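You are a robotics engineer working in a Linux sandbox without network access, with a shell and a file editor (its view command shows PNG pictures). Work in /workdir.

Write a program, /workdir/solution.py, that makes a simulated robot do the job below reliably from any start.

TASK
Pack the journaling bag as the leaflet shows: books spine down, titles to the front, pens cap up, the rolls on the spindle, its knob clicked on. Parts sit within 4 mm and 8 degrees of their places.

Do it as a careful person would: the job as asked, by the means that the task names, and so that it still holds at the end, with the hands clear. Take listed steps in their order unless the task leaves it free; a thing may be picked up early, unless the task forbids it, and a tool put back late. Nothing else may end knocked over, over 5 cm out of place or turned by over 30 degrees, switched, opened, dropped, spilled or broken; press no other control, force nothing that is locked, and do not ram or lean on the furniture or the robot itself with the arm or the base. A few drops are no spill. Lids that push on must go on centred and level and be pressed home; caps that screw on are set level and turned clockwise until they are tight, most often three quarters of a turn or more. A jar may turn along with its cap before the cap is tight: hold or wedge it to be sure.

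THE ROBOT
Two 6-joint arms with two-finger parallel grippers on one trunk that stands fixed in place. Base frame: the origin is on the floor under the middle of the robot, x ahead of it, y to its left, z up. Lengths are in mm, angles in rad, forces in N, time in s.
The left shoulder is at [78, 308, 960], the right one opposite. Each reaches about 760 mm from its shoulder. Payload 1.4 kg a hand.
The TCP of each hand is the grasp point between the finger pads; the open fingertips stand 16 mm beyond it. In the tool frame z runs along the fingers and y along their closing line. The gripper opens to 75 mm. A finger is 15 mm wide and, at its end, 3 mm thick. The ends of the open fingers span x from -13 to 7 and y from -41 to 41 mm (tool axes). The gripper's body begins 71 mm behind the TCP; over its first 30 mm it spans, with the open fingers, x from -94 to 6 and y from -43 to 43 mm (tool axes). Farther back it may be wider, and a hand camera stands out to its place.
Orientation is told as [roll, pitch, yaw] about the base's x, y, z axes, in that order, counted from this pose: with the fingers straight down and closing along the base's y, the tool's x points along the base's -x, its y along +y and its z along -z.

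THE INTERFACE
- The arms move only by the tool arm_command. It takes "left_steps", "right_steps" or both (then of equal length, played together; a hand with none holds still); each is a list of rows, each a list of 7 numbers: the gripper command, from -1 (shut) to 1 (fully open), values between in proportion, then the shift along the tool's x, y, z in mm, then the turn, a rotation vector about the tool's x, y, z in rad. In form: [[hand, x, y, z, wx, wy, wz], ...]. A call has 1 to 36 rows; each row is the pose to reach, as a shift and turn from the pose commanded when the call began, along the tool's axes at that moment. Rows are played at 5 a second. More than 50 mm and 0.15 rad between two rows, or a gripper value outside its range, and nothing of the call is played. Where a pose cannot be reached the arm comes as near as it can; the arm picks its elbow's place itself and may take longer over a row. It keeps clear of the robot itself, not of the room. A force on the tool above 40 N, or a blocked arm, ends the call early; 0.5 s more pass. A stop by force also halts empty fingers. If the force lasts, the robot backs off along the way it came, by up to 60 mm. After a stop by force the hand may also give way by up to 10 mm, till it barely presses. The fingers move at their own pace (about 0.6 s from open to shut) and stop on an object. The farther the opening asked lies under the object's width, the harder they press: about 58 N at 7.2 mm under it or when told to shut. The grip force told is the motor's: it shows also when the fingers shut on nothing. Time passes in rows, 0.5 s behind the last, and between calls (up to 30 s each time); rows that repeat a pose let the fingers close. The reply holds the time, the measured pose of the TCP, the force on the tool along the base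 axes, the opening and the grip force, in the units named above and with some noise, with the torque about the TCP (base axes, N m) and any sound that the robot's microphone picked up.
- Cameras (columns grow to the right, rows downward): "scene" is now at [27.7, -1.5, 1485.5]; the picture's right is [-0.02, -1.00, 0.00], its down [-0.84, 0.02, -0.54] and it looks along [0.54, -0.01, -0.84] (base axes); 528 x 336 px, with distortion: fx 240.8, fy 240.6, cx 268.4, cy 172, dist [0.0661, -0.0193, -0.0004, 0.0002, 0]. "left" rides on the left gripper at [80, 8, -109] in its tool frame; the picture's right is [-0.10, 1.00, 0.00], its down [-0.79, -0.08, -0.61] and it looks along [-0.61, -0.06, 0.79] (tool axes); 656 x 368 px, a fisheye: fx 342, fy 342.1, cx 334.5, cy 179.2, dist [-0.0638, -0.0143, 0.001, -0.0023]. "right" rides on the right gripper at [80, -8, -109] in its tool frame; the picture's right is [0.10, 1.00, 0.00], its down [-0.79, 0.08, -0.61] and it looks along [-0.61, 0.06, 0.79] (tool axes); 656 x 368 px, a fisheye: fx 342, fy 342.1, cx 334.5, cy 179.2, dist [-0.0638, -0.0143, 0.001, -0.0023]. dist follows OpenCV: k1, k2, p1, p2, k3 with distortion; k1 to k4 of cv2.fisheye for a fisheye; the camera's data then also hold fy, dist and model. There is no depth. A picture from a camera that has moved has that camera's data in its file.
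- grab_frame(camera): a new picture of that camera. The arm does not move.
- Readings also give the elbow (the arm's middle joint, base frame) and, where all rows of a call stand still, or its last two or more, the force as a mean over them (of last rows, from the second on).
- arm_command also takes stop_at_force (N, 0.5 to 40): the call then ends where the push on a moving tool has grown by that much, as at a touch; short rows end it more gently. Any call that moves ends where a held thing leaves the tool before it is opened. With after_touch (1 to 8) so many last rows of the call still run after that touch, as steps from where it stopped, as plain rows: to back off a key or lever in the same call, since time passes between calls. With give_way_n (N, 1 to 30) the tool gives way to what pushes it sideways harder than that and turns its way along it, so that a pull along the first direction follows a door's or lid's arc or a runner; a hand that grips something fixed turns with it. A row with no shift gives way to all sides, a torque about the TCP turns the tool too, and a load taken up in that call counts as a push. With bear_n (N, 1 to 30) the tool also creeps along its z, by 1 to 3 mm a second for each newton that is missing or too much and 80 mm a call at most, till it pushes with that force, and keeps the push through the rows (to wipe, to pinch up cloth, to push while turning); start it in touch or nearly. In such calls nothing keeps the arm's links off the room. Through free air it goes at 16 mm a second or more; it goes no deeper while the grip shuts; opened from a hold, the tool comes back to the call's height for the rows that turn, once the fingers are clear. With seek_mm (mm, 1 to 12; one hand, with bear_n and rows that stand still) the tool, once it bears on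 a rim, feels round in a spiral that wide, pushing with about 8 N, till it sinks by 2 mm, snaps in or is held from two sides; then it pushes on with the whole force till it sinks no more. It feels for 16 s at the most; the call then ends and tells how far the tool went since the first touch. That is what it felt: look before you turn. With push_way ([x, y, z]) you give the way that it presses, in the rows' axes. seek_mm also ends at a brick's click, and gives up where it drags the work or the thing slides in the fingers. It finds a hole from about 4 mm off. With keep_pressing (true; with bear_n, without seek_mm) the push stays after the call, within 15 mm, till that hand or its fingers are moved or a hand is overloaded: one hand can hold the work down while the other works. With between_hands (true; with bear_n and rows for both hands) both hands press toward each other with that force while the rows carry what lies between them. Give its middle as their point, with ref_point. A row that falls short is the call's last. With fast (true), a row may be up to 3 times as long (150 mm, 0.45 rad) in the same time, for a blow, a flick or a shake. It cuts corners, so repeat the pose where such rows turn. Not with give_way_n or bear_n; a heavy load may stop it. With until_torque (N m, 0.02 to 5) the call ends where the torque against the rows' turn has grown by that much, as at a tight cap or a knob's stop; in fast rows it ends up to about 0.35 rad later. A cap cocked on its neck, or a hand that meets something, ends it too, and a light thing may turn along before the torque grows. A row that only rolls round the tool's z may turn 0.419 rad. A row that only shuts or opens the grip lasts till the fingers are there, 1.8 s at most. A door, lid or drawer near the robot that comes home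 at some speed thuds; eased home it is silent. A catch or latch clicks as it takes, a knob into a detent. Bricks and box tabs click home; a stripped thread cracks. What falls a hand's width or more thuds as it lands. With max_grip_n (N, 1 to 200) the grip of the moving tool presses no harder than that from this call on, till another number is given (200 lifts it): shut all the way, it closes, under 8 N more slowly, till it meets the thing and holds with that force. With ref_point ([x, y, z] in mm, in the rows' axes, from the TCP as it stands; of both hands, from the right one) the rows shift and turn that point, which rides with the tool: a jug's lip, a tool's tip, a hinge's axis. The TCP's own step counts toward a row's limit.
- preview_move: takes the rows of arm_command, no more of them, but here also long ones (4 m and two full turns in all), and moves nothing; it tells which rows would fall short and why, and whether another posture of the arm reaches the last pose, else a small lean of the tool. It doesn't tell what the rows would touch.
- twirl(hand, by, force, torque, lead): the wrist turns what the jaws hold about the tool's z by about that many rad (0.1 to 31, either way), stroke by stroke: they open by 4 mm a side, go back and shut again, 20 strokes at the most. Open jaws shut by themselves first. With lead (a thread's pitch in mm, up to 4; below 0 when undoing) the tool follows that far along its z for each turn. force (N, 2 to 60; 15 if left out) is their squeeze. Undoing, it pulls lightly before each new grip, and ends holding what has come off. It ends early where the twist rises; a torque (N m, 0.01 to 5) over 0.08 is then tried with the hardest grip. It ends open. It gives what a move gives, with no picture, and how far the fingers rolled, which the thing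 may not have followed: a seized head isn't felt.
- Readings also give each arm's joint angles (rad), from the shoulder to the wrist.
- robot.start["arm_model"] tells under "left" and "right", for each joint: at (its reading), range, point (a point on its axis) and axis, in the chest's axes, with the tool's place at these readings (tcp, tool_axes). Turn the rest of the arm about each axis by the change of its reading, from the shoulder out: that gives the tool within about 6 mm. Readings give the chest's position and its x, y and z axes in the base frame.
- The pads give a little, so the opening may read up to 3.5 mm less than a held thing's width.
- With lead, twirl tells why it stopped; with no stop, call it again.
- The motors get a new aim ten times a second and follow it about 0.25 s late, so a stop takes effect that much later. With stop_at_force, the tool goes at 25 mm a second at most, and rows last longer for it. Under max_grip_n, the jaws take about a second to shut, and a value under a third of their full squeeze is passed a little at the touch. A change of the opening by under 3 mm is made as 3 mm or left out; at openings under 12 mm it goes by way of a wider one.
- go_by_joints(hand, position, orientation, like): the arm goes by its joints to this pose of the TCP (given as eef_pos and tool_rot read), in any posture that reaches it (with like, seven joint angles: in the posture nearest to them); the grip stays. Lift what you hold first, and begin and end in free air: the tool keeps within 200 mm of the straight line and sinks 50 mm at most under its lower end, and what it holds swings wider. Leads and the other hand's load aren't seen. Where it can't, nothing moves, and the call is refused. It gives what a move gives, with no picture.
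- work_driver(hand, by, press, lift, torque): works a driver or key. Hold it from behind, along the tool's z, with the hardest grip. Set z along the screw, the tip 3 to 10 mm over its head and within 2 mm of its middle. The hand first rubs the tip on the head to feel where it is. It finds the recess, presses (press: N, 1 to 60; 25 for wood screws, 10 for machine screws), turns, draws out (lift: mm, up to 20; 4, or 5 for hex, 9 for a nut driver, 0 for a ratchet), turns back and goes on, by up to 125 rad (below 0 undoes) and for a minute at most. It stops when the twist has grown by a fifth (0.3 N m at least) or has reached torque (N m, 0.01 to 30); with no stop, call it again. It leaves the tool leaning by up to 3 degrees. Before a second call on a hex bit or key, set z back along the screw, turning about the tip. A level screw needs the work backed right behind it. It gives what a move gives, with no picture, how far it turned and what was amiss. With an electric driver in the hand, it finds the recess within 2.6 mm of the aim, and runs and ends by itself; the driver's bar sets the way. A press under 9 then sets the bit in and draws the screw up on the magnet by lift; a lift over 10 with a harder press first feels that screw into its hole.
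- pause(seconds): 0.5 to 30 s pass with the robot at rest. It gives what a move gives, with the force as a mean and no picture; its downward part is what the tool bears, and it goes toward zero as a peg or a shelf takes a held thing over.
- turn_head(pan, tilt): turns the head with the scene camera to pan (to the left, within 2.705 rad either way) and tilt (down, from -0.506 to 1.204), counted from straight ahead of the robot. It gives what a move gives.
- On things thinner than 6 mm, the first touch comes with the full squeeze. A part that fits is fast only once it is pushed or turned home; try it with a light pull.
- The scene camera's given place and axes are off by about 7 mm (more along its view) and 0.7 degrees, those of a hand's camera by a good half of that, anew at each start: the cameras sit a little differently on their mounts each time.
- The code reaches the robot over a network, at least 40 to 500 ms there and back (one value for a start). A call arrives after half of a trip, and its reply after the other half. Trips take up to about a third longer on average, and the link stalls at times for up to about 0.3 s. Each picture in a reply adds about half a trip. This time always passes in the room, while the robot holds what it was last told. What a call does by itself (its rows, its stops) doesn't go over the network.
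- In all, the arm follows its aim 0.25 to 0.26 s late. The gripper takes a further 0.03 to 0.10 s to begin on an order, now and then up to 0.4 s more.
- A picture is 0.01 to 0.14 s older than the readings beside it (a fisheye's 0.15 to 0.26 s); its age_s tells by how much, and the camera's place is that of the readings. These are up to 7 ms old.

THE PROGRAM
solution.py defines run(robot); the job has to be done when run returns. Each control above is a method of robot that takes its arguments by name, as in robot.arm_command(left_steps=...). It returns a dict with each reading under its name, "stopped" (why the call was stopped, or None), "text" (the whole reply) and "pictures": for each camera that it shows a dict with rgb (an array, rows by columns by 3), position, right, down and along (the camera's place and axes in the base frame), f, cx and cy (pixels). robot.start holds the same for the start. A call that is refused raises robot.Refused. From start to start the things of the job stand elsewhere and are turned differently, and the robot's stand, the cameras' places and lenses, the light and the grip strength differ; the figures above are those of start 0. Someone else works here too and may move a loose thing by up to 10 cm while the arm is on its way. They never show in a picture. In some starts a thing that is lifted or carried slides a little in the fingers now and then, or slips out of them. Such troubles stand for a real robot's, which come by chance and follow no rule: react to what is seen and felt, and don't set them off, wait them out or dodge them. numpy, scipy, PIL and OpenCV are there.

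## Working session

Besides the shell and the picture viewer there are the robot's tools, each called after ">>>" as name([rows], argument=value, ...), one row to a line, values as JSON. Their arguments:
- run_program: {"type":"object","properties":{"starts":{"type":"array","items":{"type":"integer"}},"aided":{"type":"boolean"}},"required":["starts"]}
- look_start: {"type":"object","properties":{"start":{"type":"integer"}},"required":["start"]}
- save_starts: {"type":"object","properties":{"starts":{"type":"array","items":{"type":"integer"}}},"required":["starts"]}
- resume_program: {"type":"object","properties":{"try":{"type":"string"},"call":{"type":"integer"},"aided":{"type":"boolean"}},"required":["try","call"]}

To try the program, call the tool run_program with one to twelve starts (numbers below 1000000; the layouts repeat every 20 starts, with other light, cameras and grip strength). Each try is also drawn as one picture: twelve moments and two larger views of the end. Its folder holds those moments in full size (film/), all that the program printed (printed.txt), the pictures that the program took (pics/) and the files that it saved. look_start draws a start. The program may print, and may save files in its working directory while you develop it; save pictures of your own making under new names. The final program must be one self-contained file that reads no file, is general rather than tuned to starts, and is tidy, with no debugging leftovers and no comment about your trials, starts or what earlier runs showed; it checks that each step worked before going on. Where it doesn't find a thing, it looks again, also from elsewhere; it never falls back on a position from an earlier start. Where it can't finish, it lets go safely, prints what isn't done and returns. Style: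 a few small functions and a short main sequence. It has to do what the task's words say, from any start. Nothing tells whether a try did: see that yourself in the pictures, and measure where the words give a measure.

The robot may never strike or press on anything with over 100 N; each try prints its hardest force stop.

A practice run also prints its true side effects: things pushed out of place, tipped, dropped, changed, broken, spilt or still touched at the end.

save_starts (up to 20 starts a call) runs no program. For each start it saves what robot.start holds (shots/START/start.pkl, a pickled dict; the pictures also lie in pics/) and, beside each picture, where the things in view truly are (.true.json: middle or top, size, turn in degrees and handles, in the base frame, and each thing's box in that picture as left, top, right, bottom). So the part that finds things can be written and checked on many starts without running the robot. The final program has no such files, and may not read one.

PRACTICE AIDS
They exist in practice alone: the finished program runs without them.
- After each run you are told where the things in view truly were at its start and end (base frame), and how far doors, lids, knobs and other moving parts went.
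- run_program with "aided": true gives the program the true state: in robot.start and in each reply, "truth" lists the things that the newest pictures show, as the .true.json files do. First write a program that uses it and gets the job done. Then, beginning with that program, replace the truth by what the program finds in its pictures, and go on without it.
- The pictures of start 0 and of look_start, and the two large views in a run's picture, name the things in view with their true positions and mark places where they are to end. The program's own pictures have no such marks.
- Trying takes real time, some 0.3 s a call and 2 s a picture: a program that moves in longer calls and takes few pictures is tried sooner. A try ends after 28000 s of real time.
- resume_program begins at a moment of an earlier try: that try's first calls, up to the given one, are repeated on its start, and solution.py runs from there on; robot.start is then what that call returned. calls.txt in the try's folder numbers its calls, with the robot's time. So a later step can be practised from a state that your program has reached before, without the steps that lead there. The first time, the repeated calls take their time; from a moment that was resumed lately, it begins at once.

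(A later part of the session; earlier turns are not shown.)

```bash
cd /workdir; cat src/p4*.py src/p7*.py
```

```text
# ---------------------------------------------------------------- what is known, and how well

def sigmas(along, up, tip, turn):
    """Standard deviations of a pose: sideways, upward, tipping and turning."""
    return np.array([along, along, up, tip, tip, turn], float)


def covariance(spread):
    """A spread is a row of standard deviations, or a matrix whose columns are such steps."""
    root = np.diag(spread) if np.ndim(spread) == 1 else spread
    return root @ root.T


class Belief:
    """A Kalman filter over the errors of all nodes: arms, cameras and things."""

    def __init__(self):
        self.cov, self.nodes = np.zeros((0, 0)), []

    def enrol(self, node, spread):
        count = len(self.cov)
        self.cov = np.pad(self.cov, (0, len(spread)))
        self.nodes.append(node)
        slots = np.arange(count, count + len(spread))
        self.fade(slots, spread)
        return slots

    def fade(self, slots, spread, keep=0.0):
        """Keep only a share of what is known of some numbers."""
        self.cov[slots] *= keep
        self.cov[:, slots] *= keep
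        self.loosen(slots, np.sqrt(1 - keep ** 2) * np.asarray(spread))

    def loosen(self, slots, spread):
        self.cov[np.ix_(slots, slots)] += covariance(spread)

    def spread_of(self, slope):
        return slope @ self.cov @ slope.T

    def fuse(self, slope, info, pull, final=True):
        """Take in a measurement of `slope @ errors`, given as information matrix and vector.
        One that isn't final only moves the estimates."""
        link = self.cov @ slope.T
        gain = link @ inverse(np.eye(len(info)) + info @ slope @ link)
        if final:
            self.cov -= gain @ info @ link.T
            self.cov = (self.cov + self.cov.T) / 2
        for node in self.nodes:
            node.absorb(gain[node.slots] @ pull)


class Node:
    """A frame with an uncertain pose on its carrier, or in the room where it has none."""

    def __init__(self, belief, local, spread, carrier=None):
        self.belief, self.local, self.carrier = belief, local, carrier
        self.slots = belief.enrol(self, spread)

    @property
    def pose(self):
        return self.local if self.carrier is None else self.carrier.pose @ self.local

    def slope(self):
        """How the pose, in its own axes, depends on the belief's errors."""
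        slope = np.zeros((6, len(self.belief.cov)))
        slope[:, self.slots] = np.eye(6)
        return slope if self.carrier is None else slope + adjoint(inverse(self.local)) @ self.carrier.slope()

    def slope_from(self, other):
        return self.slope() - adjoint(inverse(self.pose) @ other.pose) @ other.slope()

    def absorb(self, step):
        self.local = self.local @ pose_of(step)

    def put(self, local, spread, carrier=None):
        self.local, self.carrier = local, carrier
        self.belief.fade(self.slots, spread)

    def loosen(self, spread):
        self.belief.loosen(self.slots, spread)


class Thing(Node):
    """A node with a shape; its origin lies at its foot, with x along its length and y to its back."""

    def __init__(self, belief, name, shape):
        super().__init__(belief, np.eye(4), np.zeros(6))
        self.name, self.found, self.ever_found = name, False, False
        self.shape = self.free_shape = shape
        self.rest = None        # its carrier and its pose there when it was picked up

    def put(self, local, spread, carrier=None):
        super().put(local, spread, carrier)
        self.found = self.ever_found = True


class ArmModel:
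    """Where a tool truly is for its joint readings. The unknowns are joint offsets, the base's
    place, sag under gravity, play in the first joint and a small rest that changes along the way."""
    WANDER = np.array([0.5, 0.5, 0.5, 0.003, 0.003, 0.003])
    SPREAD = np.r_[[0.035] * 6, 4, 4, 4, 0.02, 0.02, 0.01, [0.015] * 4, 0.002, WANDER]

    def __init__(self, belief, side):
        self.belief, self.side = belief, side
        self.errors = np.zeros(len(self.SPREAD))
        self.errors[16] = -0.0027
        self.slots = belief.enrol(self, self.SPREAD)
        self.joints, self.swing, self.pose = None, 0.0, None

    def true_pose(self, joints, errors=None):
        errors = self.errors if errors is None else errors
        shoulder, elbow, wrist, tool = link_frames(self.side, joints)
        hand = apply(tool, [(-44, 0, -100)])[..., 0, :]
        outward = spin(2, self.side * joints[..., 0])[..., :3, :2]
        out = [np.einsum('...i,...ij->...j', p - arm_base(self.side)[:3, 3], outward)
               for p in (elbow[..., :3, 3], wrist[..., :3, 3], hand)]
        levers = np.stack([out[0][..., 0] + out[2][..., 0], out[2][..., 0] - out[0][..., 0],
                           out[2][..., 0] - out[1][..., 0], out[2][..., 1]], -1) / (700, 400, 200, 200)
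        bent = joints + errors[..., :6]
        bent[..., 1:5] += levers * errors[..., 12:16]
        bent[..., 0] += self.swing * errors[..., 16]
        base = arm_base(self.side)
        return base @ pose_of(errors[..., 6:12]) @ inverse(base) @ forward(self.side, bent) @ pose_of(errors[..., 17:])

    def joints_for(self, pose):
        """The joint readings at which the tool truly has this pose."""
        aim = pose
        for _ in range(4):
            joints = backward(self.side, aim)
            aim = forward(self.side, joints) @ inverse(self.true_pose(joints)) @ pose
        return backward(self.side, aim)

    def read(self, reading):
        joints = backward(self.side, reading)
        if self.joints is not None:
            way = np.linalg.norm(step_of(inverse(forward(self.side, self.joints)) @ reading) * (1, 1, 1, 200, 200, 200))
            keep = np.exp(-max(way - 0.3, 0) / 150)
            self.errors[17:] *= keep
            self.belief.fade(self.slots[17:], self.WANDER, keep)
            self.swing = np.clip(self.swing + (joints[0] - self.joints[0]) / 0.0027, -1, 1)
        self.joints, self.pose = joints, self.true_pose(joints)

    def slope(self):
        nudges = np.diag(self.SPREAD * 1e-3)
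        slope = np.zeros((6, len(self.belief.cov)))
        slope[:, self.slots] = step_of(inverse(self.pose) @ self.true_pose(self.joints, self.errors + nudges)).T / nudges.diagonal()
        return slope

    def absorb(self, step):
        self.errors += step
        self.pose = self.true_pose(self.joints)


# ---------------------------------------------------------------- keeping clear of things

MARGIN = 22.0       # the room kept round the hand on its way
LEANS = np.linspace(0, 1, 30) ** 2


@dataclass
class Block:
    """A box to keep clear of: its frame, its low and high corner, and the radius of its upright edges."""
    pose: np.ndarray
    low: tuple
    high: tuple
    rounding: float = 0.0

    def room(self, balls):
        middle, half = apply(self.pose, [np.add(self.low, self.high) / 2])[0], np.subtract(self.high, self.low) / 2
        extent = np.abs(self.pose[:3, :3]) @ half + 40
        near = np.flatnonzero(balls[:, 2] - balls[:, 3] < middle[2] + extent[2])
        for axis in (1, 0):
            near = near[np.abs(balls[near, axis] - middle[axis]) - balls[near, 3] < extent[axis]]
        x, y, z = (np.abs((balls[near, :3] - middle) @ self.pose[:3, :3]) - half + (self.rounding, self.rounding, 0)).T
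        return near, beyond(beyond(x, y) - self.rounding, z) - balls[near, 3]


TABLE = Block(np.eye(4), (160, -2000, 0), (2000, 2000, TABLE_Z))
TRUNK = [Block(np.eye(4), (-200, -450, 0), (160, 450, 870)), Block(np.eye(4), (-70, -50, 0), (30, 50, 1600), 50),
         *[Block(shift(60, y), (-55, -55, 0), (55, 55, 1000), 55) for y in (-300, 300)]]


def blocks_of(thing):
    """Blocks that hold a thing; the bag's are its deck, walls and spindle."""
    if thing.name == 'leaflet':
        return [Block(thing.pose @ pose, (0, 0, 0), size) for pose, size, _ in LEAFLET]
    bodies = thing.shape.solids[1:-1] if thing.name == 'bag' else [thing.shape]
    return [Block(thing.pose, body.low * (1, 1, 0), body.high, (body.high - body.low)[:2].min() / 2 * body.round) for body in bodies]


class Clutter:
    """Whatever else stands on the table: the space that no view has shown to be empty."""
    LOW, HIGH, CELL = np.array([240, -800, TABLE_Z + 10]), np.array([900, 800, TABLE_Z + 240]), 10
    TALLEST = 17        # in cells

    def __init__(self):
        self.points = np.stack(np.meshgrid(*map(np.arange, self.LOW, self.HIGH, [self.CELL] * 3), indexing='ij'), -1)
        self.seen, self.empty = np.zeros((2, *self.points.shape[:3]), np.int16)
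        self.vacant = np.zeros(self.points.shape[:2], bool)
        self.update([])

    def carve(self, view):
        """Count as empty what lies before a known thing or the bare table; clutter is paler or less red than that."""
        points = apply(inverse(view.pose), self.points.reshape(len(self.points), -1, 3))
        pixels, tones = view.project(points), layers_of(view)[2]
        depth = view.depth_at(pixels)
        seen = (depth + 15 > np.linalg.norm(points, axis=-1)) & view.shows(pixels)
        table = lookup(tones, pixels)[:, ::self.seen.shape[2]][(seen & (depth == FAR))[:, ::self.seen.shape[2]]]
        if len(table) < 300:
            return
        paler, redder, yellower = np.moveaxis(tones - np.median(table, 0), -1, 0)
        bare = cv2.erode(np.uint8((redder + yellower > -0.3 + 0.6 * np.maximum(paler - 0.3, 0)) & (redder < 0.7)), np.ones((5, 5)))
        self.seen += seen.reshape(self.seen.shape)
        self.empty += (seen & ((depth < FAR) | (lookup(bare, pixels) > 0))).reshape(self.seen.shape)

    def update(self, blocks):
        """Work out how far it is to the clutter from everywhere; the blocks of known things are no part of it."""
        ground = np.pad(self.points[:, :, :1], ((0, 0), (0, 0), (0, 0), (0, 1)))
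        self.vacant |= clearance(ground, blocks) < 22
        solid = (self.empty < 2) & (3 * self.empty <= self.seen)
        heights = np.cumprod(ndimage.uniform_filter(solid.astype(np.float32), 3) > 0.4, -1).sum(-1) * ~self.vacant
        heights = ndimage.grey_opening(ndimage.grey_closing(np.minimum(heights, self.TALLEST), 3), 3)
        free = np.arange(solid.shape[2]) >= heights[..., None]
        self.distances = ndimage.distance_transform_edt(free) * self.CELL - self.CELL / 2 if not free.all() else FAR * free

    def room(self, balls):
        inside = np.clip(balls[:, :3], self.LOW, self.HIGH)
        distance = ndimage.map_coordinates(self.distances, (inside - self.LOW).T / self.CELL, order=1, mode='nearest')
        return slice(None), distance + np.linalg.norm(balls[:, :3] - inside, axis=1) - balls[:, 3]


def clearance(balls, obstacles):
    """The least room between sets of balls (x, y, z, radius) and obstacles; more than 40 mm counts as 40."""
    flat = balls.reshape(-1, 4).astype(np.float32)
    room = np.full(len(flat), 40.0)
    for obstacle in obstacles:
        near, left = obstacle.room(flat)
        room[near] = np.minimum(room[near], left)
    return room.reshape(balls.shape[:-1]).min(-1, initial=40.0)


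def beyond(a, b):
    """The distance from a corner, given those from its two faces."""
    return np.hypot(np.maximum(a, 0), np.maximum(b, 0)) + np.minimum(np.maximum(a, b), 0)


@functools.cache
def hand_balls(side, opening):
    """Balls that fill the fingers, the palm, the wrist and the camera, in the tool's axes."""
    balls = []
    for z in (14.5, 10, 4, -2, -9, -17, -26, -37, -50):
        far, inner, outer = [np.interp(-z, [-cut[0] for cut in FINGER], [cut[k] for cut in FINGER]) for k in (1, 2, 3)]
        radius = (outer - inner) / 2
        balls += [(x, way * (opening / 2 + inner + radius), z, radius) for way in (-1, 1)
                  for x in np.linspace(far + radius, 6 - radius, int((6 - far) / (2 * radius + 3)) + 2)]
    balls += [(x, y, -83, 20) for x in (-76, -44, -12) for y in (-30, 0, 30)]
    balls += [(-44, 0, -125, 40), (-44, 0, -170, 45), (80, -8 * side, -115, 26), (40, 0, -130, 20)]
    return np.array(balls)


def carried(poses, balls):
    return np.concatenate([apply(poses, balls[:, :3]), np.broadcast_to(balls[:, 3:], poses.shape[:-2] + (len(balls), 1))], -1)


def arm_balls(arm, joints, opening, load=None):
    """Balls that fill the forearm, the hand and what it holds, for each set of joint angles."""
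    _, elbow, wrist, _ = link_frames(arm.side, joints)
    hand = hand_balls(arm.side, round(opening))
    if load is not None:
        skin = load.shape.skin[::len(load.shape.skin) // 150 + 1]
        hand = np.vstack([hand, np.c_[apply(load.local, skin), np.zeros(len(skin))]])
    return np.concatenate([carried(arm.true_pose(joints), hand), carried(wrist, np.array([(0, 0, 0, 50), (0, 0, -50, 50)])),
                           carried(elbow, np.array([(x, 0, 60, 50) for x in (120, 180)]))], -2)


def reach_for(arm, poses, pivot, leans):
    """Joint angles for tool poses, and how far each had to lean. Where the reach runs out, the tool
    leans outward about a pivot that rides with it, by the first of the leans that will do."""
    pivots = np.einsum('...ij,...j', poses[..., :3, :3], pivot) + poses[..., :3, 3]
    outward = shift(*pivots.T) @ spin(2, np.arctan2(*(pivots - arm_base(arm.side)[:3, 3]).T[1::-1]))
    joints, leant = np.full((len(poses), 6), 9.0), np.zeros(len(poses))
    for lean in leans:
        short = np.flatnonzero(arm.leeway(joints) < 0)
        if len(short):
            tried = arm.joints_for(outward[short] @ spin(1, -lean) @ inverse(outward[short]) @ poses[short])
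            better = arm.leeway(tried) > arm.leeway(joints[short]) - 1e-9
            joints[short[better]], leant[short[better]] = tried[better], lean
    return joints, leant


def column(arm, pose, heights):
    """Joint angles for the tool at some heights above a pose; it leans about the foot of what it holds."""
    pivot = (0, 0, PAD) if arm.held is None else arm.held.local[:3, 3]
    joints, _ = reach_for(arm, shift(z=np.array(heights, float)) @ pose, pivot, LEANS)
    return np.clip(joints, *arm.range)


def route(arm, goal, obstacles):
    """A path of joint angles up as far as needed, across, and down toward a tool pose for as long
    as there is room all round."""
    heights = np.arange(0, 300, 10.0)
    ends = [column(arm, pose, heights) for pose in (arm.true_pose(arm.meant), goal)]
    rooms = [clearance(arm_balls(arm, end, arm.asked, arm.held), obstacles) for end in ends]
    free = [np.flatnonzero(room >= min(MARGIN, room.max())) for room in rooms]
    best = -np.inf, None
    for up, down in sorted(itertools.product(*[np.r_[levels[::3], levels[-1]] for levels in free]), key=sum):
        across = np.linspace(ends[0][up], ends[1][down], int(np.abs(ends[0][up] - ends[1][down]).max() / 0.04) + 2)
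        room = clearance(arm_balls(arm, across, arm.asked, arm.held), obstacles).min()
        if room > best[0]:
            best = room, np.vstack([ends[0][:up], across, ends[1][free[1][0]:down][::-1]])
        if room >= MARGIN:
            break
    return best[1]


def vantage(arm, target, close, obstacles, used=()):
    """A tool pose whose camera sees a target clear of the fingers, from above or, for a close
    look, at a slant; if possible from elsewhere than in the views used."""
    distance, best_slant = (230, 0.5) if close else (320, 0.0)
    slant, way, roll, stretch = grid(np.radians([0, 12, 24, 36, 48, 60]), np.radians(np.arange(0, 360, 30)),
                                     np.radians(np.arange(0, 360, 24)), [1, 1.2, 1.45]).T
    sights = shift(*target) @ spin(2, way) @ spin(1, slant) @ spin(2, roll) @ DOWN @ shift(z=-distance * stretch)
    poses = sights @ spin(1, 0.3) @ shift(*-arm.mount[:3, 3])
    joints = arm.joints_for(poses)
    able = np.flatnonzero(arm.leeway(joints) > 0.03)
    if not len(able):
        return None
    eyes, joints = sights[able, :3, 3], joints[able]
    lines = np.pad(np.linspace(target, eyes, 30, axis=1)[:, 3:], ((0, 0), (0, 0), (0, 1)))
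    costs = 4 * (1 - np.cos(slant[able] - best_slant)) + 0.1 * joints[:, 5] ** 2 + 3 * (stretch[able] - 1)
    costs += np.maximum(MARGIN + 5 - clearance(arm_balls(arm, joints, WIDE_OPEN), obstacles), 0)
    costs += 2.5 * (clearance(lines, obstacles[2:]) < 3) + RANDOM.uniform(0, 0.3, len(costs))
    for view in used:
        costs += 2 * np.exp(-np.square(eyes - view.pose[:3, 3]).sum(1) / 110 ** 2)
    return poses[able[costs.argmin()]] if costs.min() < 12 else None


# ---------------------------------------------------------------- choosing how to hold a part

@dataclass
class Grips:
    """Ways to hold a part: the tool's poses in the part's axes, the widths gripped, and how awkward each is."""
    poses: np.ndarray
    widths: np.ndarray
    costs: np.ndarray


@functools.cache
def grips_for(shape):
    poses, widths, costs = [], [], []
    height, skin = shape.high[2], shape.skin[::len(shape.skin) // 600 + 1]
    depths = [depth for depth in (9, 14, 22, 35, 50) if depth < height - 25] or [4]
    for turn, depth in itertools.product(spin(2, np.arange(1 if shape.round else 4) * np.pi / 2), depths):
        (length, width, _), (_, upper, _) = [np.ptp(apply(inverse(turn), shape.edges[shape.edges[:, 0, 2] > height - depth - below, 0]), axis=0)
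                                             for below in (9, 0)]
        for aside, tilt in itertools.product(np.unique(np.linspace(-1, 1, 5) * (length > 60) * (length / 2 - 14)),
                                             np.radians(np.arange(-90, 91, 7.5)) if width < min(45, upper + 2) else ()):
            pose = turn @ shift(aside, 0, height - depth) @ spin(1, tilt) @ DOWN @ shift(z=-PAD)
            x, _, z = apply(inverse(pose), skin).T
            if ((z < -55) & (x > -102) & (x < 14)).any() or (np.hypot(x - 80, z + 115) < 34).any():
                continue
            foot = apply(inverse(pose), [(0, 0, 0)])[0]
            unseen = length < 60 and (80 - foot[0]) / (109 + foot[2]) < 0.17
            poses.append(pose), widths.append(width)
            costs.append(1.5 * tilt ** 2 + (aside / 55) ** 2 + 0.4 * (depth < 14) + (height - depth) / 100 + 1.5 * unseen + 0.5 * (width > 1.2 * length))
    return Grips(np.array(poses), np.array(widths), np.array(costs))


def rate_holds(arm, grips, poses, obstacles, depth, slack, gaps=None):
    """For each grip: what it costs to hold a part at the best of some poses, `depth` down in a hole,
    with the fingers `slack` wider; that pose; and the gap by which the hand has to stay above it.
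    With gaps the part is set down, without it is picked up."""
    table, clutter, *others = obstacles
    tools = (poses[None] @ grips.poses[:, None]).reshape(-1, 4, 4)
    feet, widths = np.repeat(inverse(grips.poses)[:, :3, 3], len(poses), 0), np.repeat(grips.widths.round(), len(poses))
    leans = np.array([0, 0.025, 0.05, 0.075]) * (3 if gaps is None and depth == 0 else 1)
    pivots, gaps = (np.array([0, 0, PAD]), [0]) if gaps is None else (feet, gaps)
    above, _ = reach_for(arm, shift(z=depth + 10.0) @ tools, feet, [0, leans[-1] + 0.04])
    costs = np.full((len(tools), len(gaps)), np.inf)
    for k, gap in enumerate(gaps):
        joints, lean = reach_for(arm, shift(z=gap) @ tools, pivots, leans)
        for width in np.unique(widths):
            able = (arm.leeway(joints) >= 0) & (arm.leeway(above) >= 0) & (widths == width)
            if able.any():
                balls = arm_balls(arm, joints[able], width + slack)
                over = clearance(balls, [table])
                room = np.minimum(clearance(balls, others), np.where(over > 0, 40, over))
                costs[able, k] = (np.exp((4 - room) / 3) + 30 * (room < 0) + gap / 12 + 2.5 * lean[able] / leans[-1]
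                                  + np.exp(-arm.leeway(joints[able]) / 0.08)
                                  + np.minimum(np.exp((12 - clearance(balls, [clutter])) / 6), 15))
    costs = costs.reshape(len(grips.poses), -1)
    return costs.min(1), poses[costs.argmin(1) // len(gaps)], np.array(gaps)[costs.argmin(1) % len(gaps)]
```

```bash
cd /workdir; cat src/p5*.py
```

```text
# ---------------------------------------------------------------- fitting outlines to pictures

TONE_AXES = np.array([[0.3, 1.8, 0.9], [0.5, -1.8, 0.9], [0.2, 0.0, -1.8]], np.float32)
MODEL_ERROR = np.diag(np.square([0.12, 0.12, 0.25, 0.002, 0.002, 0.001]))
RANDOM = np.random.default_rng(0)


def tone(rgb):
    """Brightness and two colour differences; their contrasts don't depend on exposure or colour cast."""
    return np.log(np.asarray(rgb, np.float32) + 12) @ TONE_AXES


def grid(*ticks):
    return np.stack(np.meshgrid(*ticks), -1).reshape(-1, len(ticks))


def lookup(image, pixels, method=cv2.INTER_LINEAR):
    pixels = pixels.astype(np.float32)
    rows = pixels.reshape(-1, pixels.shape[-2], 2)
    values = [cv2.remap(image, rows[i:i + 30000], None, method, borderMode=cv2.BORDER_REPLICATE)
              for i in range(0, len(rows), 30000)]
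    return np.concatenate(values).reshape(pixels.shape[:-1] + image.shape[2:])


def given_pose(picture):
    pose = shift(*picture['position'])
    pose[:3, :3] = Rotation.from_matrix(np.c_[picture['right'], picture['down'], picture['along']]).as_matrix()
    return pose


@functools.lru_cache(maxsize=5)
def grain_of(view):
    """Which way the edges run at each pixel, be they ever so faint: cosine and sine of twice their angle."""
    down, across = np.gradient(cv2.GaussianBlur(layers_of(view)[1][..., 0], (0, 0), 0.4))
    ways = cv2.GaussianBlur(np.dstack([down ** 2 - across ** 2, -2 * across * down, across ** 2 + down ** 2]), (0, 0), 0.8)
    return ways[..., :2] / (ways[..., 2:] + 0.012 ** 2)


@functools.lru_cache(maxsize=5)
def layers_of(view):
    """A view's colours and tones with the grain smoothed out, and its tones smoothed more."""
    rgb = cv2.GaussianBlur(np.asarray(view.picture['rgb'], np.float32), (0, 0), 0.6)
    return rgb, tone(rgb), cv2.GaussianBlur(tone(view.picture['rgb']), (0, 0), 1.1)


class View:
    """A picture with the pose it was taken from, and the shapes and poses of the hands in it."""
    COARSE = np.array([164, 92])        # the size of its depth map

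    def __init__(self, picture, pose, hands):
        self.picture, self.pose, self.hands = picture, pose, hands
        self.lens, self.fisheye = np.array(picture['dist'], float), picture['model'] == 'fisheye'
        self.focal, self.middle = np.array([picture['f'], picture['fy']]), np.array([picture['cx'], picture['cy']])
        self.size, self.depths = np.array(picture['rgb'].shape[1::-1]), None
        self.shown, self.missed = [], []        # the things that it bears out, and those that it doesn't

    def project(self, points):
        """The pixels of points given in the camera's axes."""
        across, k = np.linalg.norm(points[..., :2], axis=-1, keepdims=True) + 1e-9, self.lens
        angle = np.arctan2(across, points[..., 2:])
        if self.fisheye:
            radius = angle * np.polyval([k[3], k[2], k[1], k[0], 1], np.minimum(angle, 1.2) ** 2)
        else:
            radius = np.tan(np.minimum(angle, 1.2))
            radius = radius * np.polyval([k[4], k[1], k[0], 1], np.minimum(radius, 1.8) ** 2)
        return points[..., :2] / across * radius * self.focal + self.middle

    def rays(self, pixels):
        """The directions in the room that pixels look along."""
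        angles = np.linspace(0, 1.05, 50)
        radii = (self.project(np.c_[np.sin(angles), 0 * angles, np.cos(angles)]) - self.middle)[:, 0] / self.focal[0]
        offsets = (pixels - self.middle) / self.focal
        angle = np.interp(np.linalg.norm(offsets, axis=1), radii, angles)[:, None]
        return np.c_[unit(offsets) * np.sin(angle), np.cos(angle)] @ self.pose[:3, :3].T

    def screen(self, scene):
        """Work out how far the view reaches at and round each pixel before a hand or a shape of the scene is in the way."""
        pixels = (grid(*map(np.arange, self.COARSE)) + 0.5) * self.size / self.COARSE - 0.5
        depth, colour = cast(self.hands + scene, self.pose[:3, 3], self.rays(pixels))
        depth = np.where((colour == TABLE_COLOUR).all(1), FAR, depth) * self.shows(pixels, 2)
        self.depths = cv2.erode(depth.reshape(self.COARSE[::-1]).astype(np.float32), np.ones((3, 3)), borderValue=0)

    def depth_at(self, pixels):
        return lookup(self.depths, (pixels + 0.5) * np.float32(self.COARSE / self.size) - 0.5, cv2.INTER_NEAREST)

    def sharpness(self, points):
        """From 0 to 1: how well the view shows some points of the room."""
        points = apply(inverse(self.pose), points)
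        distance, pixels = np.linalg.norm(points, axis=-1), self.project(points)
        return (self.depth_at(pixels) > distance - 10) * self.shows(pixels) * np.minimum(1, 330 / distance) ** 4

    def shows(self, pixels, border=3):
        inside = ((pixels > border) & (pixels < self.size - 1 - border)).all(-1)
        return inside & (np.linalg.norm((pixels - self.middle) / self.focal, axis=-1) < (0.93 if self.fisheye else 2))


def dot(a, b):
    return np.einsum('...i,...i', a, b)


def agreement(inner, outer, own, expected):
    """From 0 to 1: how much the tones on both sides of an edge show the contrast expected there,
    or the thing's own tone against some other background, or at least some contrast."""
    seen, due = inner - outer, dot(expected, expected)
    power = dot(seen, seen)
    contrast = np.exp(-(power + due - 2 * dot(seen, expected)) / (0.15 + 0.9 * due))
    leeway = 1 / (np.float32([0.7, 0.1, 0.1]) + np.float32([0, 0.25, 0.25]) * dot(own[..., 1:], own[..., 1:])[..., None])
    colour = np.exp(-dot((inner - own) ** 2, leeway)) - np.exp(-dot((outer - own) ** 2, leeway))
    like = np.maximum(np.maximum(contrast, 0.8 * colour), 0.45 * power / (power + 0.05))
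    return like * power / (power + 0.003 + 0.03 * np.minimum(due, 1))


class Outline:
    """The edges that a shape should show in a view, with the contrast expected across each."""

    def __init__(self, view, shape, pose, scene, most=500):
        self.view, self.seen_as = view, inverse(view.pose) @ pose
        eye = inverse(self.seen_as)[:3, 3]
        points, runs = np.swapaxes(shape.contours(eye), 0, 1)
        pixels = self.project(points)
        along = self.project(points + runs) - pixels
        length = np.linalg.norm(along, axis=1) * view.shows(pixels)
        gap = max(2.5, length.sum() / most / 2)
        picked = np.diff(np.floor(np.cumsum(length) / gap), prepend=0) > 0
        points, runs, pixels, along = points[picked], runs[picked], pixels[picked], along[picked]
        normals = unit(along[:, ::-1] * (1, -1))
        aside = unit(np.cross(points - eye, runs))
        aside *= 1.5 / (((self.project(points + aside) - pixels) * normals).sum(1, keepdims=True) + 1e-9)
        sights = apply(pose, np.vstack([points, points + aside, points - aside])) - view.pose[:3, 3]
        depth, colour = cast([(shape, pose), *view.hands, *scene], view.pose[:3, 3], unit(sights))
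        depth, tones = depth.reshape(3, -1), tone(colour).reshape(3, -1, 3)
        inward = np.where(depth[1] < depth[2], 1, -1).astype(np.float32)[:, None]
        own, expected = np.where(inward > 0, tones[1], tones[2]), (tones[1] - tones[2]) * inward
        distance, normals = np.linalg.norm(points - eye, axis=1), normals * inward
        strength = np.linalg.norm(expected, axis=1)
        kept = (depth[0] > distance - 1) & (depth.min(0) > distance - 40) & (strength > 0.08)
        self.points, self.pixels, self.normals, self.expected = points[kept], pixels[kept], normals[kept], expected[kept]
        self.own, self.distance, self.weights = own[kept], distance[kept], np.tanh(strength[kept] / 0.4) * gap / 2.5
        self.length = self.weights.sum() * 2.5
        lens = np.stack([self.project(self.points + 0.1 * axis) - self.pixels for axis in np.eye(3)], -1) / 0.1
        self.slopes = np.concatenate([lens, -lens @ skew(self.points)], -1)     # pixels per step of the pose

    def project(self, points):
        return self.view.project(apply(self.seen_as, points))

    def moved(self, steps):
        return self.pixels.astype(np.float32) + np.tensordot(steps, self.slopes, (1, 2)).astype(np.float32)

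    def rate(self, steps):
        """How well the picture bears out each edge after each of some steps of the pose."""
        pixels, aside = self.moved(steps), 1.7 * self.normals.astype(np.float32)
        _, _, soft = layers_of(self.view)
        return agreement(lookup(soft, pixels + aside), lookup(soft, pixels - aside), self.own, self.expected)

    def match(self, step, reach):
        """How far the picture's edges lie from the outline after a step, and how like it they are."""
        along = np.arange(-reach - 1.5, reach + 1.6, 0.5)
        strips = self.moved(step[None])[0, :, None] + self.normals[:, None] * along[:, None]
        rgb, tones = [lookup(layer, strips) for layer in layers_of(self.view)[:2]]
        like = agreement(tones[:, 6:], tones[:, :-6], self.own[:, None], self.expected[:, None])
        rise = np.linalg.norm(rgb[:, 2:] - rgb[:, :-2], axis=-1)
        before, peak, after = rise[:, 1:-3], rise[:, 2:-2], rise[:, 3:-1]
        like = like * ((peak >= before) & (peak > after))
        best = np.arange(len(like)), (like * np.sqrt(peak) * np.exp(-(along[3:-3] / reach) ** 2)).argmax(1)
        fraction = (before - after)[best] / np.minimum((before + after - 2 * peak)[best], -1e-6)
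        return along[3:-3][best[1]] + 0.25 * np.clip(fraction, -1, 1), like[best]


def align(view, shape, pose, spread, scene):
    """The step of the pose, within its covariance, after which the outline fits best."""
    values, vectors = np.linalg.eigh(spread)
    root, best = vectors * np.sqrt(np.maximum(values, 0)), np.zeros(6)
    for scale in (1.4, 0.5, 0.2, 0.08):
        outline = Outline(view, shape, pose @ pose_of(root @ best), scene, most=200)
        if len(outline.weights) < 8:
            break
        effect = np.einsum('nij,ni->nj', outline.slopes, outline.normals) @ root * scale
        pixels = np.linalg.svd(effect, compute_uv=False) / np.sqrt(len(effect))
        if pixels[0] < 0.6:
            break
        tries = RANDOM.normal(size=(int(min(60 * np.prod(1 + pixels), 6000)), 6)) * scale
        tries[0] = 0
        fit = outline.rate(tries @ root.T) @ outline.weights / outline.weights.sum()
        best = best + tries[(fit - 0.003 * np.square(best + tries).sum(1)).argmax()]
    return root @ best


@dataclass
class Fit:
    """An outline's fit: the step to the pose seen, what the picture tells of that step, the share
    of the outline that was found (if strict, in the direction where it is least), and its length in pixels."""
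    step: np.ndarray
    info: np.ndarray
    pull: np.ndarray
    quality: float
    length: float


def fit_outline(view, shape, pose, spread, scene, strict=False):
    start = align(view, shape, pose, spread, scene)
    outline = Outline(view, shape, pose @ pose_of(start), scene)
    if len(outline.weights) < 8:
        return Fit(start, np.zeros((6, 6)), np.zeros(6), 0.0, 0.0)
    effect, step = np.einsum('nij,ni->nj', outline.slopes, outline.normals), np.zeros(6)
    for reach in (3.0, 2.0, 1.5, 1.5):
        offsets, like = outline.match(step, reach)
        offsets = offsets + effect @ step
        for _ in range(3):
            miss = offsets - effect @ step
            weights = like / (1 + (miss / (0.3 * reach)) ** 2) / 0.6 ** 2
            info = effect.T * weights @ effect
            pull = effect.T * weights @ offsets + info @ start
            step = spread @ np.linalg.solve(np.eye(6) + info @ spread, pull) - start
    like = np.minimum(4 / 3 * like, 0.8) if strict else like
    found = like * np.exp(-miss ** 2 / (0.8 + np.square(0.3 * view.focal[0] / outline.distance))) * outline.weights
    quality, ways = found.sum() / outline.weights.sum(), unit(effect[:, :2])
    if strict:
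        quality = eigvalsh(ways.T * found @ ways + 5 * quality * np.eye(2), ways.T * outline.weights @ ways + 5 * np.eye(2))[0]
    # A slim shape's size in the picture tells little of its distance.
    sight = (inverse(outline.seen_as)[:3, 3] - shape.centre) * max(0.6 / np.median(shape.high - shape.low) - 0.004, 0)
    damping = inverse(np.eye(6) + info @ (MODEL_ERROR + covariance(np.r_[sight, 0, 0, 0][:, None])))
    return Fit(start + step, damping @ info, damping @ pull, quality, outline.length)


class Pattern:
    """Some points of a shape as a view should show them; `points` are in the camera's axes."""
    view = points = gap = None

    def seek(self, reach, fineness):
        """The shift along the table, up to `reach` either way, after which the picture is most like
        the pattern; that likeness, up to 1; and the share of the pattern that is in sight."""
        view = self.view
        pixels = view.project(self.points)
        slopes = np.stack([view.project(self.points + way) - pixels for way in view.pose[:2, :3]])
        count = 2 * reach * np.linalg.norm(slopes[:, 0], axis=1).max() * fineness / self.gap
        shifts = grid(*[np.linspace(-reach, reach, int(count) + 2)] * 2)
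        pixels = pixels.astype(np.float32) + np.tensordot(shifts.astype(np.float32), slopes.astype(np.float32), 1)
        in_sight = (view.depth_at(pixels) > np.linalg.norm(self.points, axis=1) - 10).astype(np.float32)
        like, share = self.likeness(pixels, in_sight), in_sight.mean(1)
        best = (like * np.minimum(share, 0.8)).argmax()
        return shift(*shifts[best]), like[best], share[best]


class Patch(Pattern):
    """The colours of a shape and of the ground round it, which is taken to look like the table."""

    def __init__(self, view, shape, pose):
        self.view, eye = view, view.pose[:3, 3]
        corners = view.project(apply(inverse(view.pose) @ pose, hull(*[solid.corners for solid in shape.solids])))
        rim = cv2.convexHull(corners.astype(np.float32))
        border = 0.2 * np.sqrt(cv2.contourArea(rim)) + 1
        self.gap = border / 2.5
        pixels = grid(*[np.arange(low - border, high + border, self.gap) for low, high in zip(corners.min(0), corners.max(0))])
        rays = view.rays(pixels[[cv2.pointPolygonTest(rim, pixel, True) > -border for pixel in pixels.tolist()]])
        level = shift(z=TABLE_Z - apply(pose, shape.skin[::20])[:, 2].min())
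        distance, colour = cast([(shape, level @ pose)], eye + level[:3, 3], rays)
        self.points, self.tones = apply(inverse(view.pose), eye + rays * distance[:, None]), tone(colour)

    def likeness(self, pixels, weights):
        seen, count = lookup(layers_of(self.view)[2], pixels) * weights[..., None], weights.sum(1) + 1e-3
        own, other = weights @ self.tones, seen.sum(1)
        shared = seen.reshape(len(seen), -1) @ self.tones.ravel() - dot(own, other) / count
        power = weights @ dot(self.tones, self.tones) + dot(seen, seen).sum(1) - (dot(own, own) + dot(other, other)) / count
        return 2 * shared / (power + 1e-3 * count + 1e-3)


class Trace(Pattern):
    """The run of a shape's edges; this finds one that has the table's own colour."""

    def __init__(self, view, shape, pose):
        self.view, self.gap, seen_as = view, 1.6, inverse(view.pose) @ pose
        points, runs = np.swapaxes(shape.contours(inverse(seen_as)[:3, 3])[::2], 0, 1)
        sights = apply(pose, points) - view.pose[:3, 3]
        shown = cast([(shape, pose)], view.pose[:3, 3], unit(sights))[0] > np.linalg.norm(sights, axis=1) - 1
        self.points = apply(seen_as, points[shown])
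        x, y = (view.project(apply(seen_as, (points + runs)[shown])) - view.project(self.points)).T
        length = np.hypot(x, y) + 1e-6
        self.ways = np.c_[x * x - y * y, 2 * x * y] / length[:, None] / length.sum()

    def likeness(self, pixels, weights):
        return dot(dot(lookup(grain_of(self.view), pixels), self.ways), weights)


def search(view, shape, region, stances, cell, within, pattern=Patch):
    """The best pose of a shape on the table for each of its stances and each cell of a region (x from, to,
    y from, to) that lies within some distance of the camera, as a list of score and pose."""
    found = []
    for middle in grid(*[np.arange(low + cell / 2, high + cell / 2, cell) for low, high in (region[:2], region[2:])]):
        sight = apply(inverse(view.pose), [(*middle, TABLE_Z)])
        distance = np.linalg.norm(sight)
        if distance < within and view.shows(view.project(sight), -0.3 * cell * view.focal[0] / distance)[0]:
            for pose in on_table(*middle, 0) @ stances:
                move, like, share = pattern(view, shape, pose).seek(cell / 2, 1)
                found.append((like * min(share, 0.8), move @ pose))
    return found


def best_views(views, shape, pose):
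    """The views that show a shape at a pose best, with weights that add up to less than 1."""
    samples = apply(pose, shape.skin[::len(shape.skin) // 30 + 1])
    weights = np.array([view.sharpness(samples).mean() for view in views])
    best = np.argsort(-weights)[:min(4, np.count_nonzero(weights))]
    return [(views[i], weights[i] / (weights[best].sum() + 0.1)) for i in best]


def appraise(views, shape, pose, scene):
    """From 0 to 1: how well some views bear out a shape near a pose on the table; and the pose seen."""
    total, poses = 0.0, [(0.0, pose)]
    for view, weight in best_views(views, shape, pose):
        seen = Patch(view, shape, pose).seek(10, 2)[0] @ pose
        upright = adjoint(inverse(seen) @ shift(*seen[:3, 3])) * sigmas(2, 1, 0.005, 0.25)
        fit = fit_outline(view, shape, seen, covariance(upright), scene)
        seen = seen @ pose_of(fit.step)
        score = (2 * fit.quality + Patch(view, shape, seen).seek(1, 2)[1]) / 3
        total += weight * score
        poses.append((weight * score ** 3, seen))
    return total, max(poses, key=lambda entry: entry[0])[1]


def retrace(views, shape, pose):
    """From 0 to 1: how well the edges in some views run along a shape's outline near a pose; and the pose seen."""
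    seen = [(weight, *Trace(view, shape, pose).seek(10, 1.5)) for view, weight in best_views(views, shape, pose)]
    poses = [(0.0, pose)] + [(weight * like ** 3, move @ pose) for weight, move, like, _ in seen]
    return sum(weight * like for weight, _, like, _ in seen), max(poses, key=lambda entry: entry[0])[1]
```

```bash
cd /workdir; cat dev/hook.py dev/e7.py dev/build.sh dev/ck.py dev/sub.py; cat dev/t15.py
```

```text
# ================================================================ development hook
import pickle, time, traceback, sys, os
np.set_printoptions(suppress=True, linewidth=170, precision=1)
LOG = []; REAL = {}; SHOTS = []; LASTFIT = []; STATE = {}
NOTES = open('notes.txt', 'w') if 'run_path' in __name__ else sys.stdout
def say(*a): print(f'[{len(LOG)}]', *a, flush=True, file=NOTES)
class Spy:
    def __init__(s, robot): s.r, s.start, s.Refused = robot, robot.start, robot.Refused
    def __getattr__(s, name):
        if name.startswith('__'): raise AttributeError(name)
        def call(**kw):
            t0 = time.time(); r = getattr(s.r, name)(**kw); REAL[name] = REAL.get(name, 0) + time.time() - t0
            slim = dict(r)
            if 'pictures' in r: slim['pictures'] = {k: {**p, 'rgb': None} for k, p in r['pictures'].items()}
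            LOG.append((name, kw, slim)); s.last = r
            for line in r.get('text', '').split('\n'):
                if any(w in line.lower() for w in ('sound', 'click', 'thud', 'heard', 'microphone', 'left the', 'slip', 'leant')): say('TEXT', line[:200])
            if r.get('stopped'): say('STOPPED', r['stopped'])
            return r
        return call
    def __reduce__(s): return (int, (0,))
def wrap(owner, name, after=None, before=None):
    old = getattr(owner, name) if not isinstance(owner, dict) else owner[name]
    def new(*a, **k):
        if before: before(*a, **k)
        r = old(*a, **k)
        if after: after(r, *a, **k)
        return r
    setattr(owner, name, new) if not isinstance(owner, dict) else owner.__setitem__(name, new)
wrap(Room, 'fit', lambda fit, *a: LASTFIT.append(fit))
def after_track(ok, room, view, camera, thing):
    if not SHOTS or SHOTS[-1]['call'] != len(LOG): SHOTS.append(dict(call=len(LOG), fits={}))
    s = SHOTS[-1]; fit = LASTFIT[0] if len(LASTFIT) == 1 or LASTFIT[-1].quality < LASTFIT[0].quality else LASTFIT[-1]
    s['fits'][thing.name] = (fit.quality, fit.length, max([f.step for f in LASTFIT if f.quality > 0.9 * fit.quality] or [fit.step], key=np.linalg.norm), LASTFIT[0].quality); LASTFIT.clear()
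    s['camera'] = camera.pose; s['poses'] = {t.name: t.pose for t in room.known()}; s['arms'] = [(a.side, a.opening, a.pose) for a in room.arms]
wrap(Room, 'track', after_track)
def fits(named=()): return ' '.join(f"{n[:6]}:{f'{q0:.2f}>' if q > q0 * 1.07 else ''}{q:.2f}/{l:.0f}/{np.linalg.norm(st[:3]):.1f}" for n, (q, l, st, q0) in SHOTS[-1]['fits'].items() if l > 60 or n in named)
wrap(Room, 'look', lambda r, room, arm, *p: say('  look', arm.name[0], fits([t.name for t in p])))
wrap(globals(), 'appraise', lambda r, views, shape, pose, scene: r[0] > 0.25 and say('  appraise', len(views), f'{shape.radius:.0f} {r[0]:.2f}', r[1][:2, 3]))
wrap(Room, 'find_parts', lambda r, room, parts, views: [say('found' if t.found else 'MISSING', t.name, t.pose[:2, 3], np.degrees(heading(t.pose)).round()) for t in parts])
wrap(globals(), 'plan_move', lambda p, room, part, place: say('PLAN', part.name, p.arm.name, f'{p.cost:.1f} w{p.width:.0f}', p.grip[:3, 3], p.grip[:3, 2], p.place.carrier, p.place.pose[:2, 3]))
wrap(globals(), 'take', lambda r, room, part, plan, *a: say('taken', f'{plan.arm.opening:.1f}', step_of(inverse(plan.grip) @ inverse(part.local)) * (1, 1, 1, 57, 57, 57)))
def offs(i): s = step_of(inverse(i.mouth) @ i.part.pose); return f'xyz {s[:3]} deg {np.degrees(s[3:])} F {i.arm.force}'
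wrap(Insertion, '__init__', lambda r, i, *a: say('insertion', f'cost {i.cost:.1f} gap {i.gap}'))
wrap(Insertion, 'move', lambda r, i, way, tilt, stages, *a, **k: say('   move', np.array(stages[-1], float), way, np.degrees(tilt), offs(i)))
wrap(Insertion, 'enter', lambda r, i: say('ENTER', i.part.name, r))
wrap(Insertion, 'sink', lambda r, i: say('SINK', i.part.name, r, offs(i)))
wrap(Insertion, 'click', lambda r, i: say('CLICK', r, offs(i)))
wrap(globals(), 'slide', lambda r, arm, pose, height, pace, touching=False: touching and say('   slide', height, f'{(arm.pose - pose)[:3, 3]}', arm.force))
wrap(globals(), 'recover', None, lambda room, m: say('MISHAP', m))
def after_pack(ok, room, part):
    e = step_of(inverse(places()[part.name].pose) @ part.local); say('PACKED' if ok else 'FAILED', part.name, e[:3], np.degrees(e[3:5])); dump()
wrap(globals(), 'pack', after_pack, lambda room, part: (say('=====', part.name), checkpoint(room)))
def register():
    import types
    m = types.ModuleType('<run_path>'); m.__dict__.update(globals()); sys.modules['<run_path>'] = m
def checkpoint(room):
    if 'run_path' in __name__:
        register(); keep = room.clutter.points, {n: t.shape for n, t in room.things.items()}; room.clutter.points = None
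        for t in room.things.values(): t.shape = None
        pickle.dump(room, open(f'ck_{len(LOG)}.pkl', 'wb')); room.clutter.points = keep[0]
        for n, t in room.things.items(): t.shape = keep[1][n]
def restore(robot, folder, call):
    register(); room = pickle.load(open(f'/workdir/runs/{folder}/ck_{call}.pkl', 'rb'))
    room.robot = robot; LOG.extend([None] * call); room.clutter.points = Clutter().points
    shapes = {'leaflet': leaflet_shape(), 'bag': bag_shape(), 'rack': rack_shape(), 'block': block_shape()} | part_shapes()
    for n, t in room.things.items(): t.shape = shapes[n]
    for a in room.arms: a.robot = robot
    return room
def dump():
    if 'run_path' in __name__: pickle.dump(dict(start={k: v for k, v in STATE['start'].items() if k != 'pictures'}, log=LOG, shots=SHOTS), open('log.pkl', 'wb'))
_run = run
def run(robot):
    spy = Spy(robot); t0 = time.time(); STATE['start'] = robot.start
    try: globals().get('experiment', _run)(spy)
    except BaseException: print("CRASH"); traceback.print_exc(file=NOTES)
    print(f'end real {time.time() - t0:.0f}s cpu {time.process_time():.0f}s rss {__import__("resource").getrusage(0).ru_maxrss // 1000}', {k: round(v) for k, v in REAL.items()})
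    dump()

TRIES = 6
def experiment(robot):
    if time.time() - os.path.getmtime('/workdir/solution.py') > 1200: print('LATE'); return
    room = Room(robot); room.survey(); failed = 0
    def stop(room, m):
        if 'not to be seen' in str(m) and not m.thing: raise TimeoutError
    wrap(globals(), 'recover', None, stop)
    for name in places():
        try: ok = pack(room, room.things[name])
        except TimeoutError: ok = False; say('GIVEN UP', name)
        if not ok:
            print('FAILED', name); failed += 1
            if any(a.held for a in room.arms) or failed > 1 or len(LOG) > 600: return
    for arm in room.arms: room.park(arm)
#!/bin/bash
# build.sh [experiment.py] : dev build of solution.py
cd /workdir; cat src/p[0-9]*.py dev/hook.py ${1:+dev/$1} > solution.py; python -c "compile(open('solution.py').read(),'s','exec')"
from show import *
import types, lib
def ck(run,start,call):
    m=types.ModuleType('<run_path>'); m.__dict__.update(lib.__dict__); sys.modules['<run_path>']=m
    room=pickle.load(open(f'/workdir/runs/{run:03d}_start{start}/ck_{call}.pkl','rb')); room.clutter.points=Clutter().points
    for n,t in room.things.items(): t.shape=SH[n]
    return room
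def heightmap(room,s=5):
    c=room.clutter; h=(c.distances<0).sum(-1)
    im=cv2.applyColorMap(np.uint8(h*9),cv2.COLORMAP_JET); im[h==0]=0
    return np.ascontiguousarray(cv2.resize(im,None,fx=s,fy=s,interpolation=cv2.INTER_NEAREST)[::-1,::-1])
def at(p,s=5): return int((800-p[1])/10*s-s/2),int((900-p[0])/10*s-s/2)
def sub(f,a,b):
    import glob
    p,=glob.glob(f'/workdir/src/{f}*'); s=open(p).read(); assert s.count(a)==1,(f,a,s.count(a)); open(p,'w').write(s.replace(a,b))
# offline: the whole job on a kinematic robot with perfect sight
from t14 import *
import types
room,f=setup(DIRS[int(sys.argv[1])]); t0=time.time()
def look(arm,*parts): return types.SimpleNamespace(shown=list(room.things.values()),missed=[])
room.look=look; Insertion.click=lambda s: True
_take=lib.take
def take(room,part,plan,*a): f.width=plan.width-2; _take(room,part,plan,*a)
lib.take=take
for name in places():
    print(name,pack(room,room.things[name]),f.calls,f.rows,f'{time.time()-t0:.0f}',flush=True)
```

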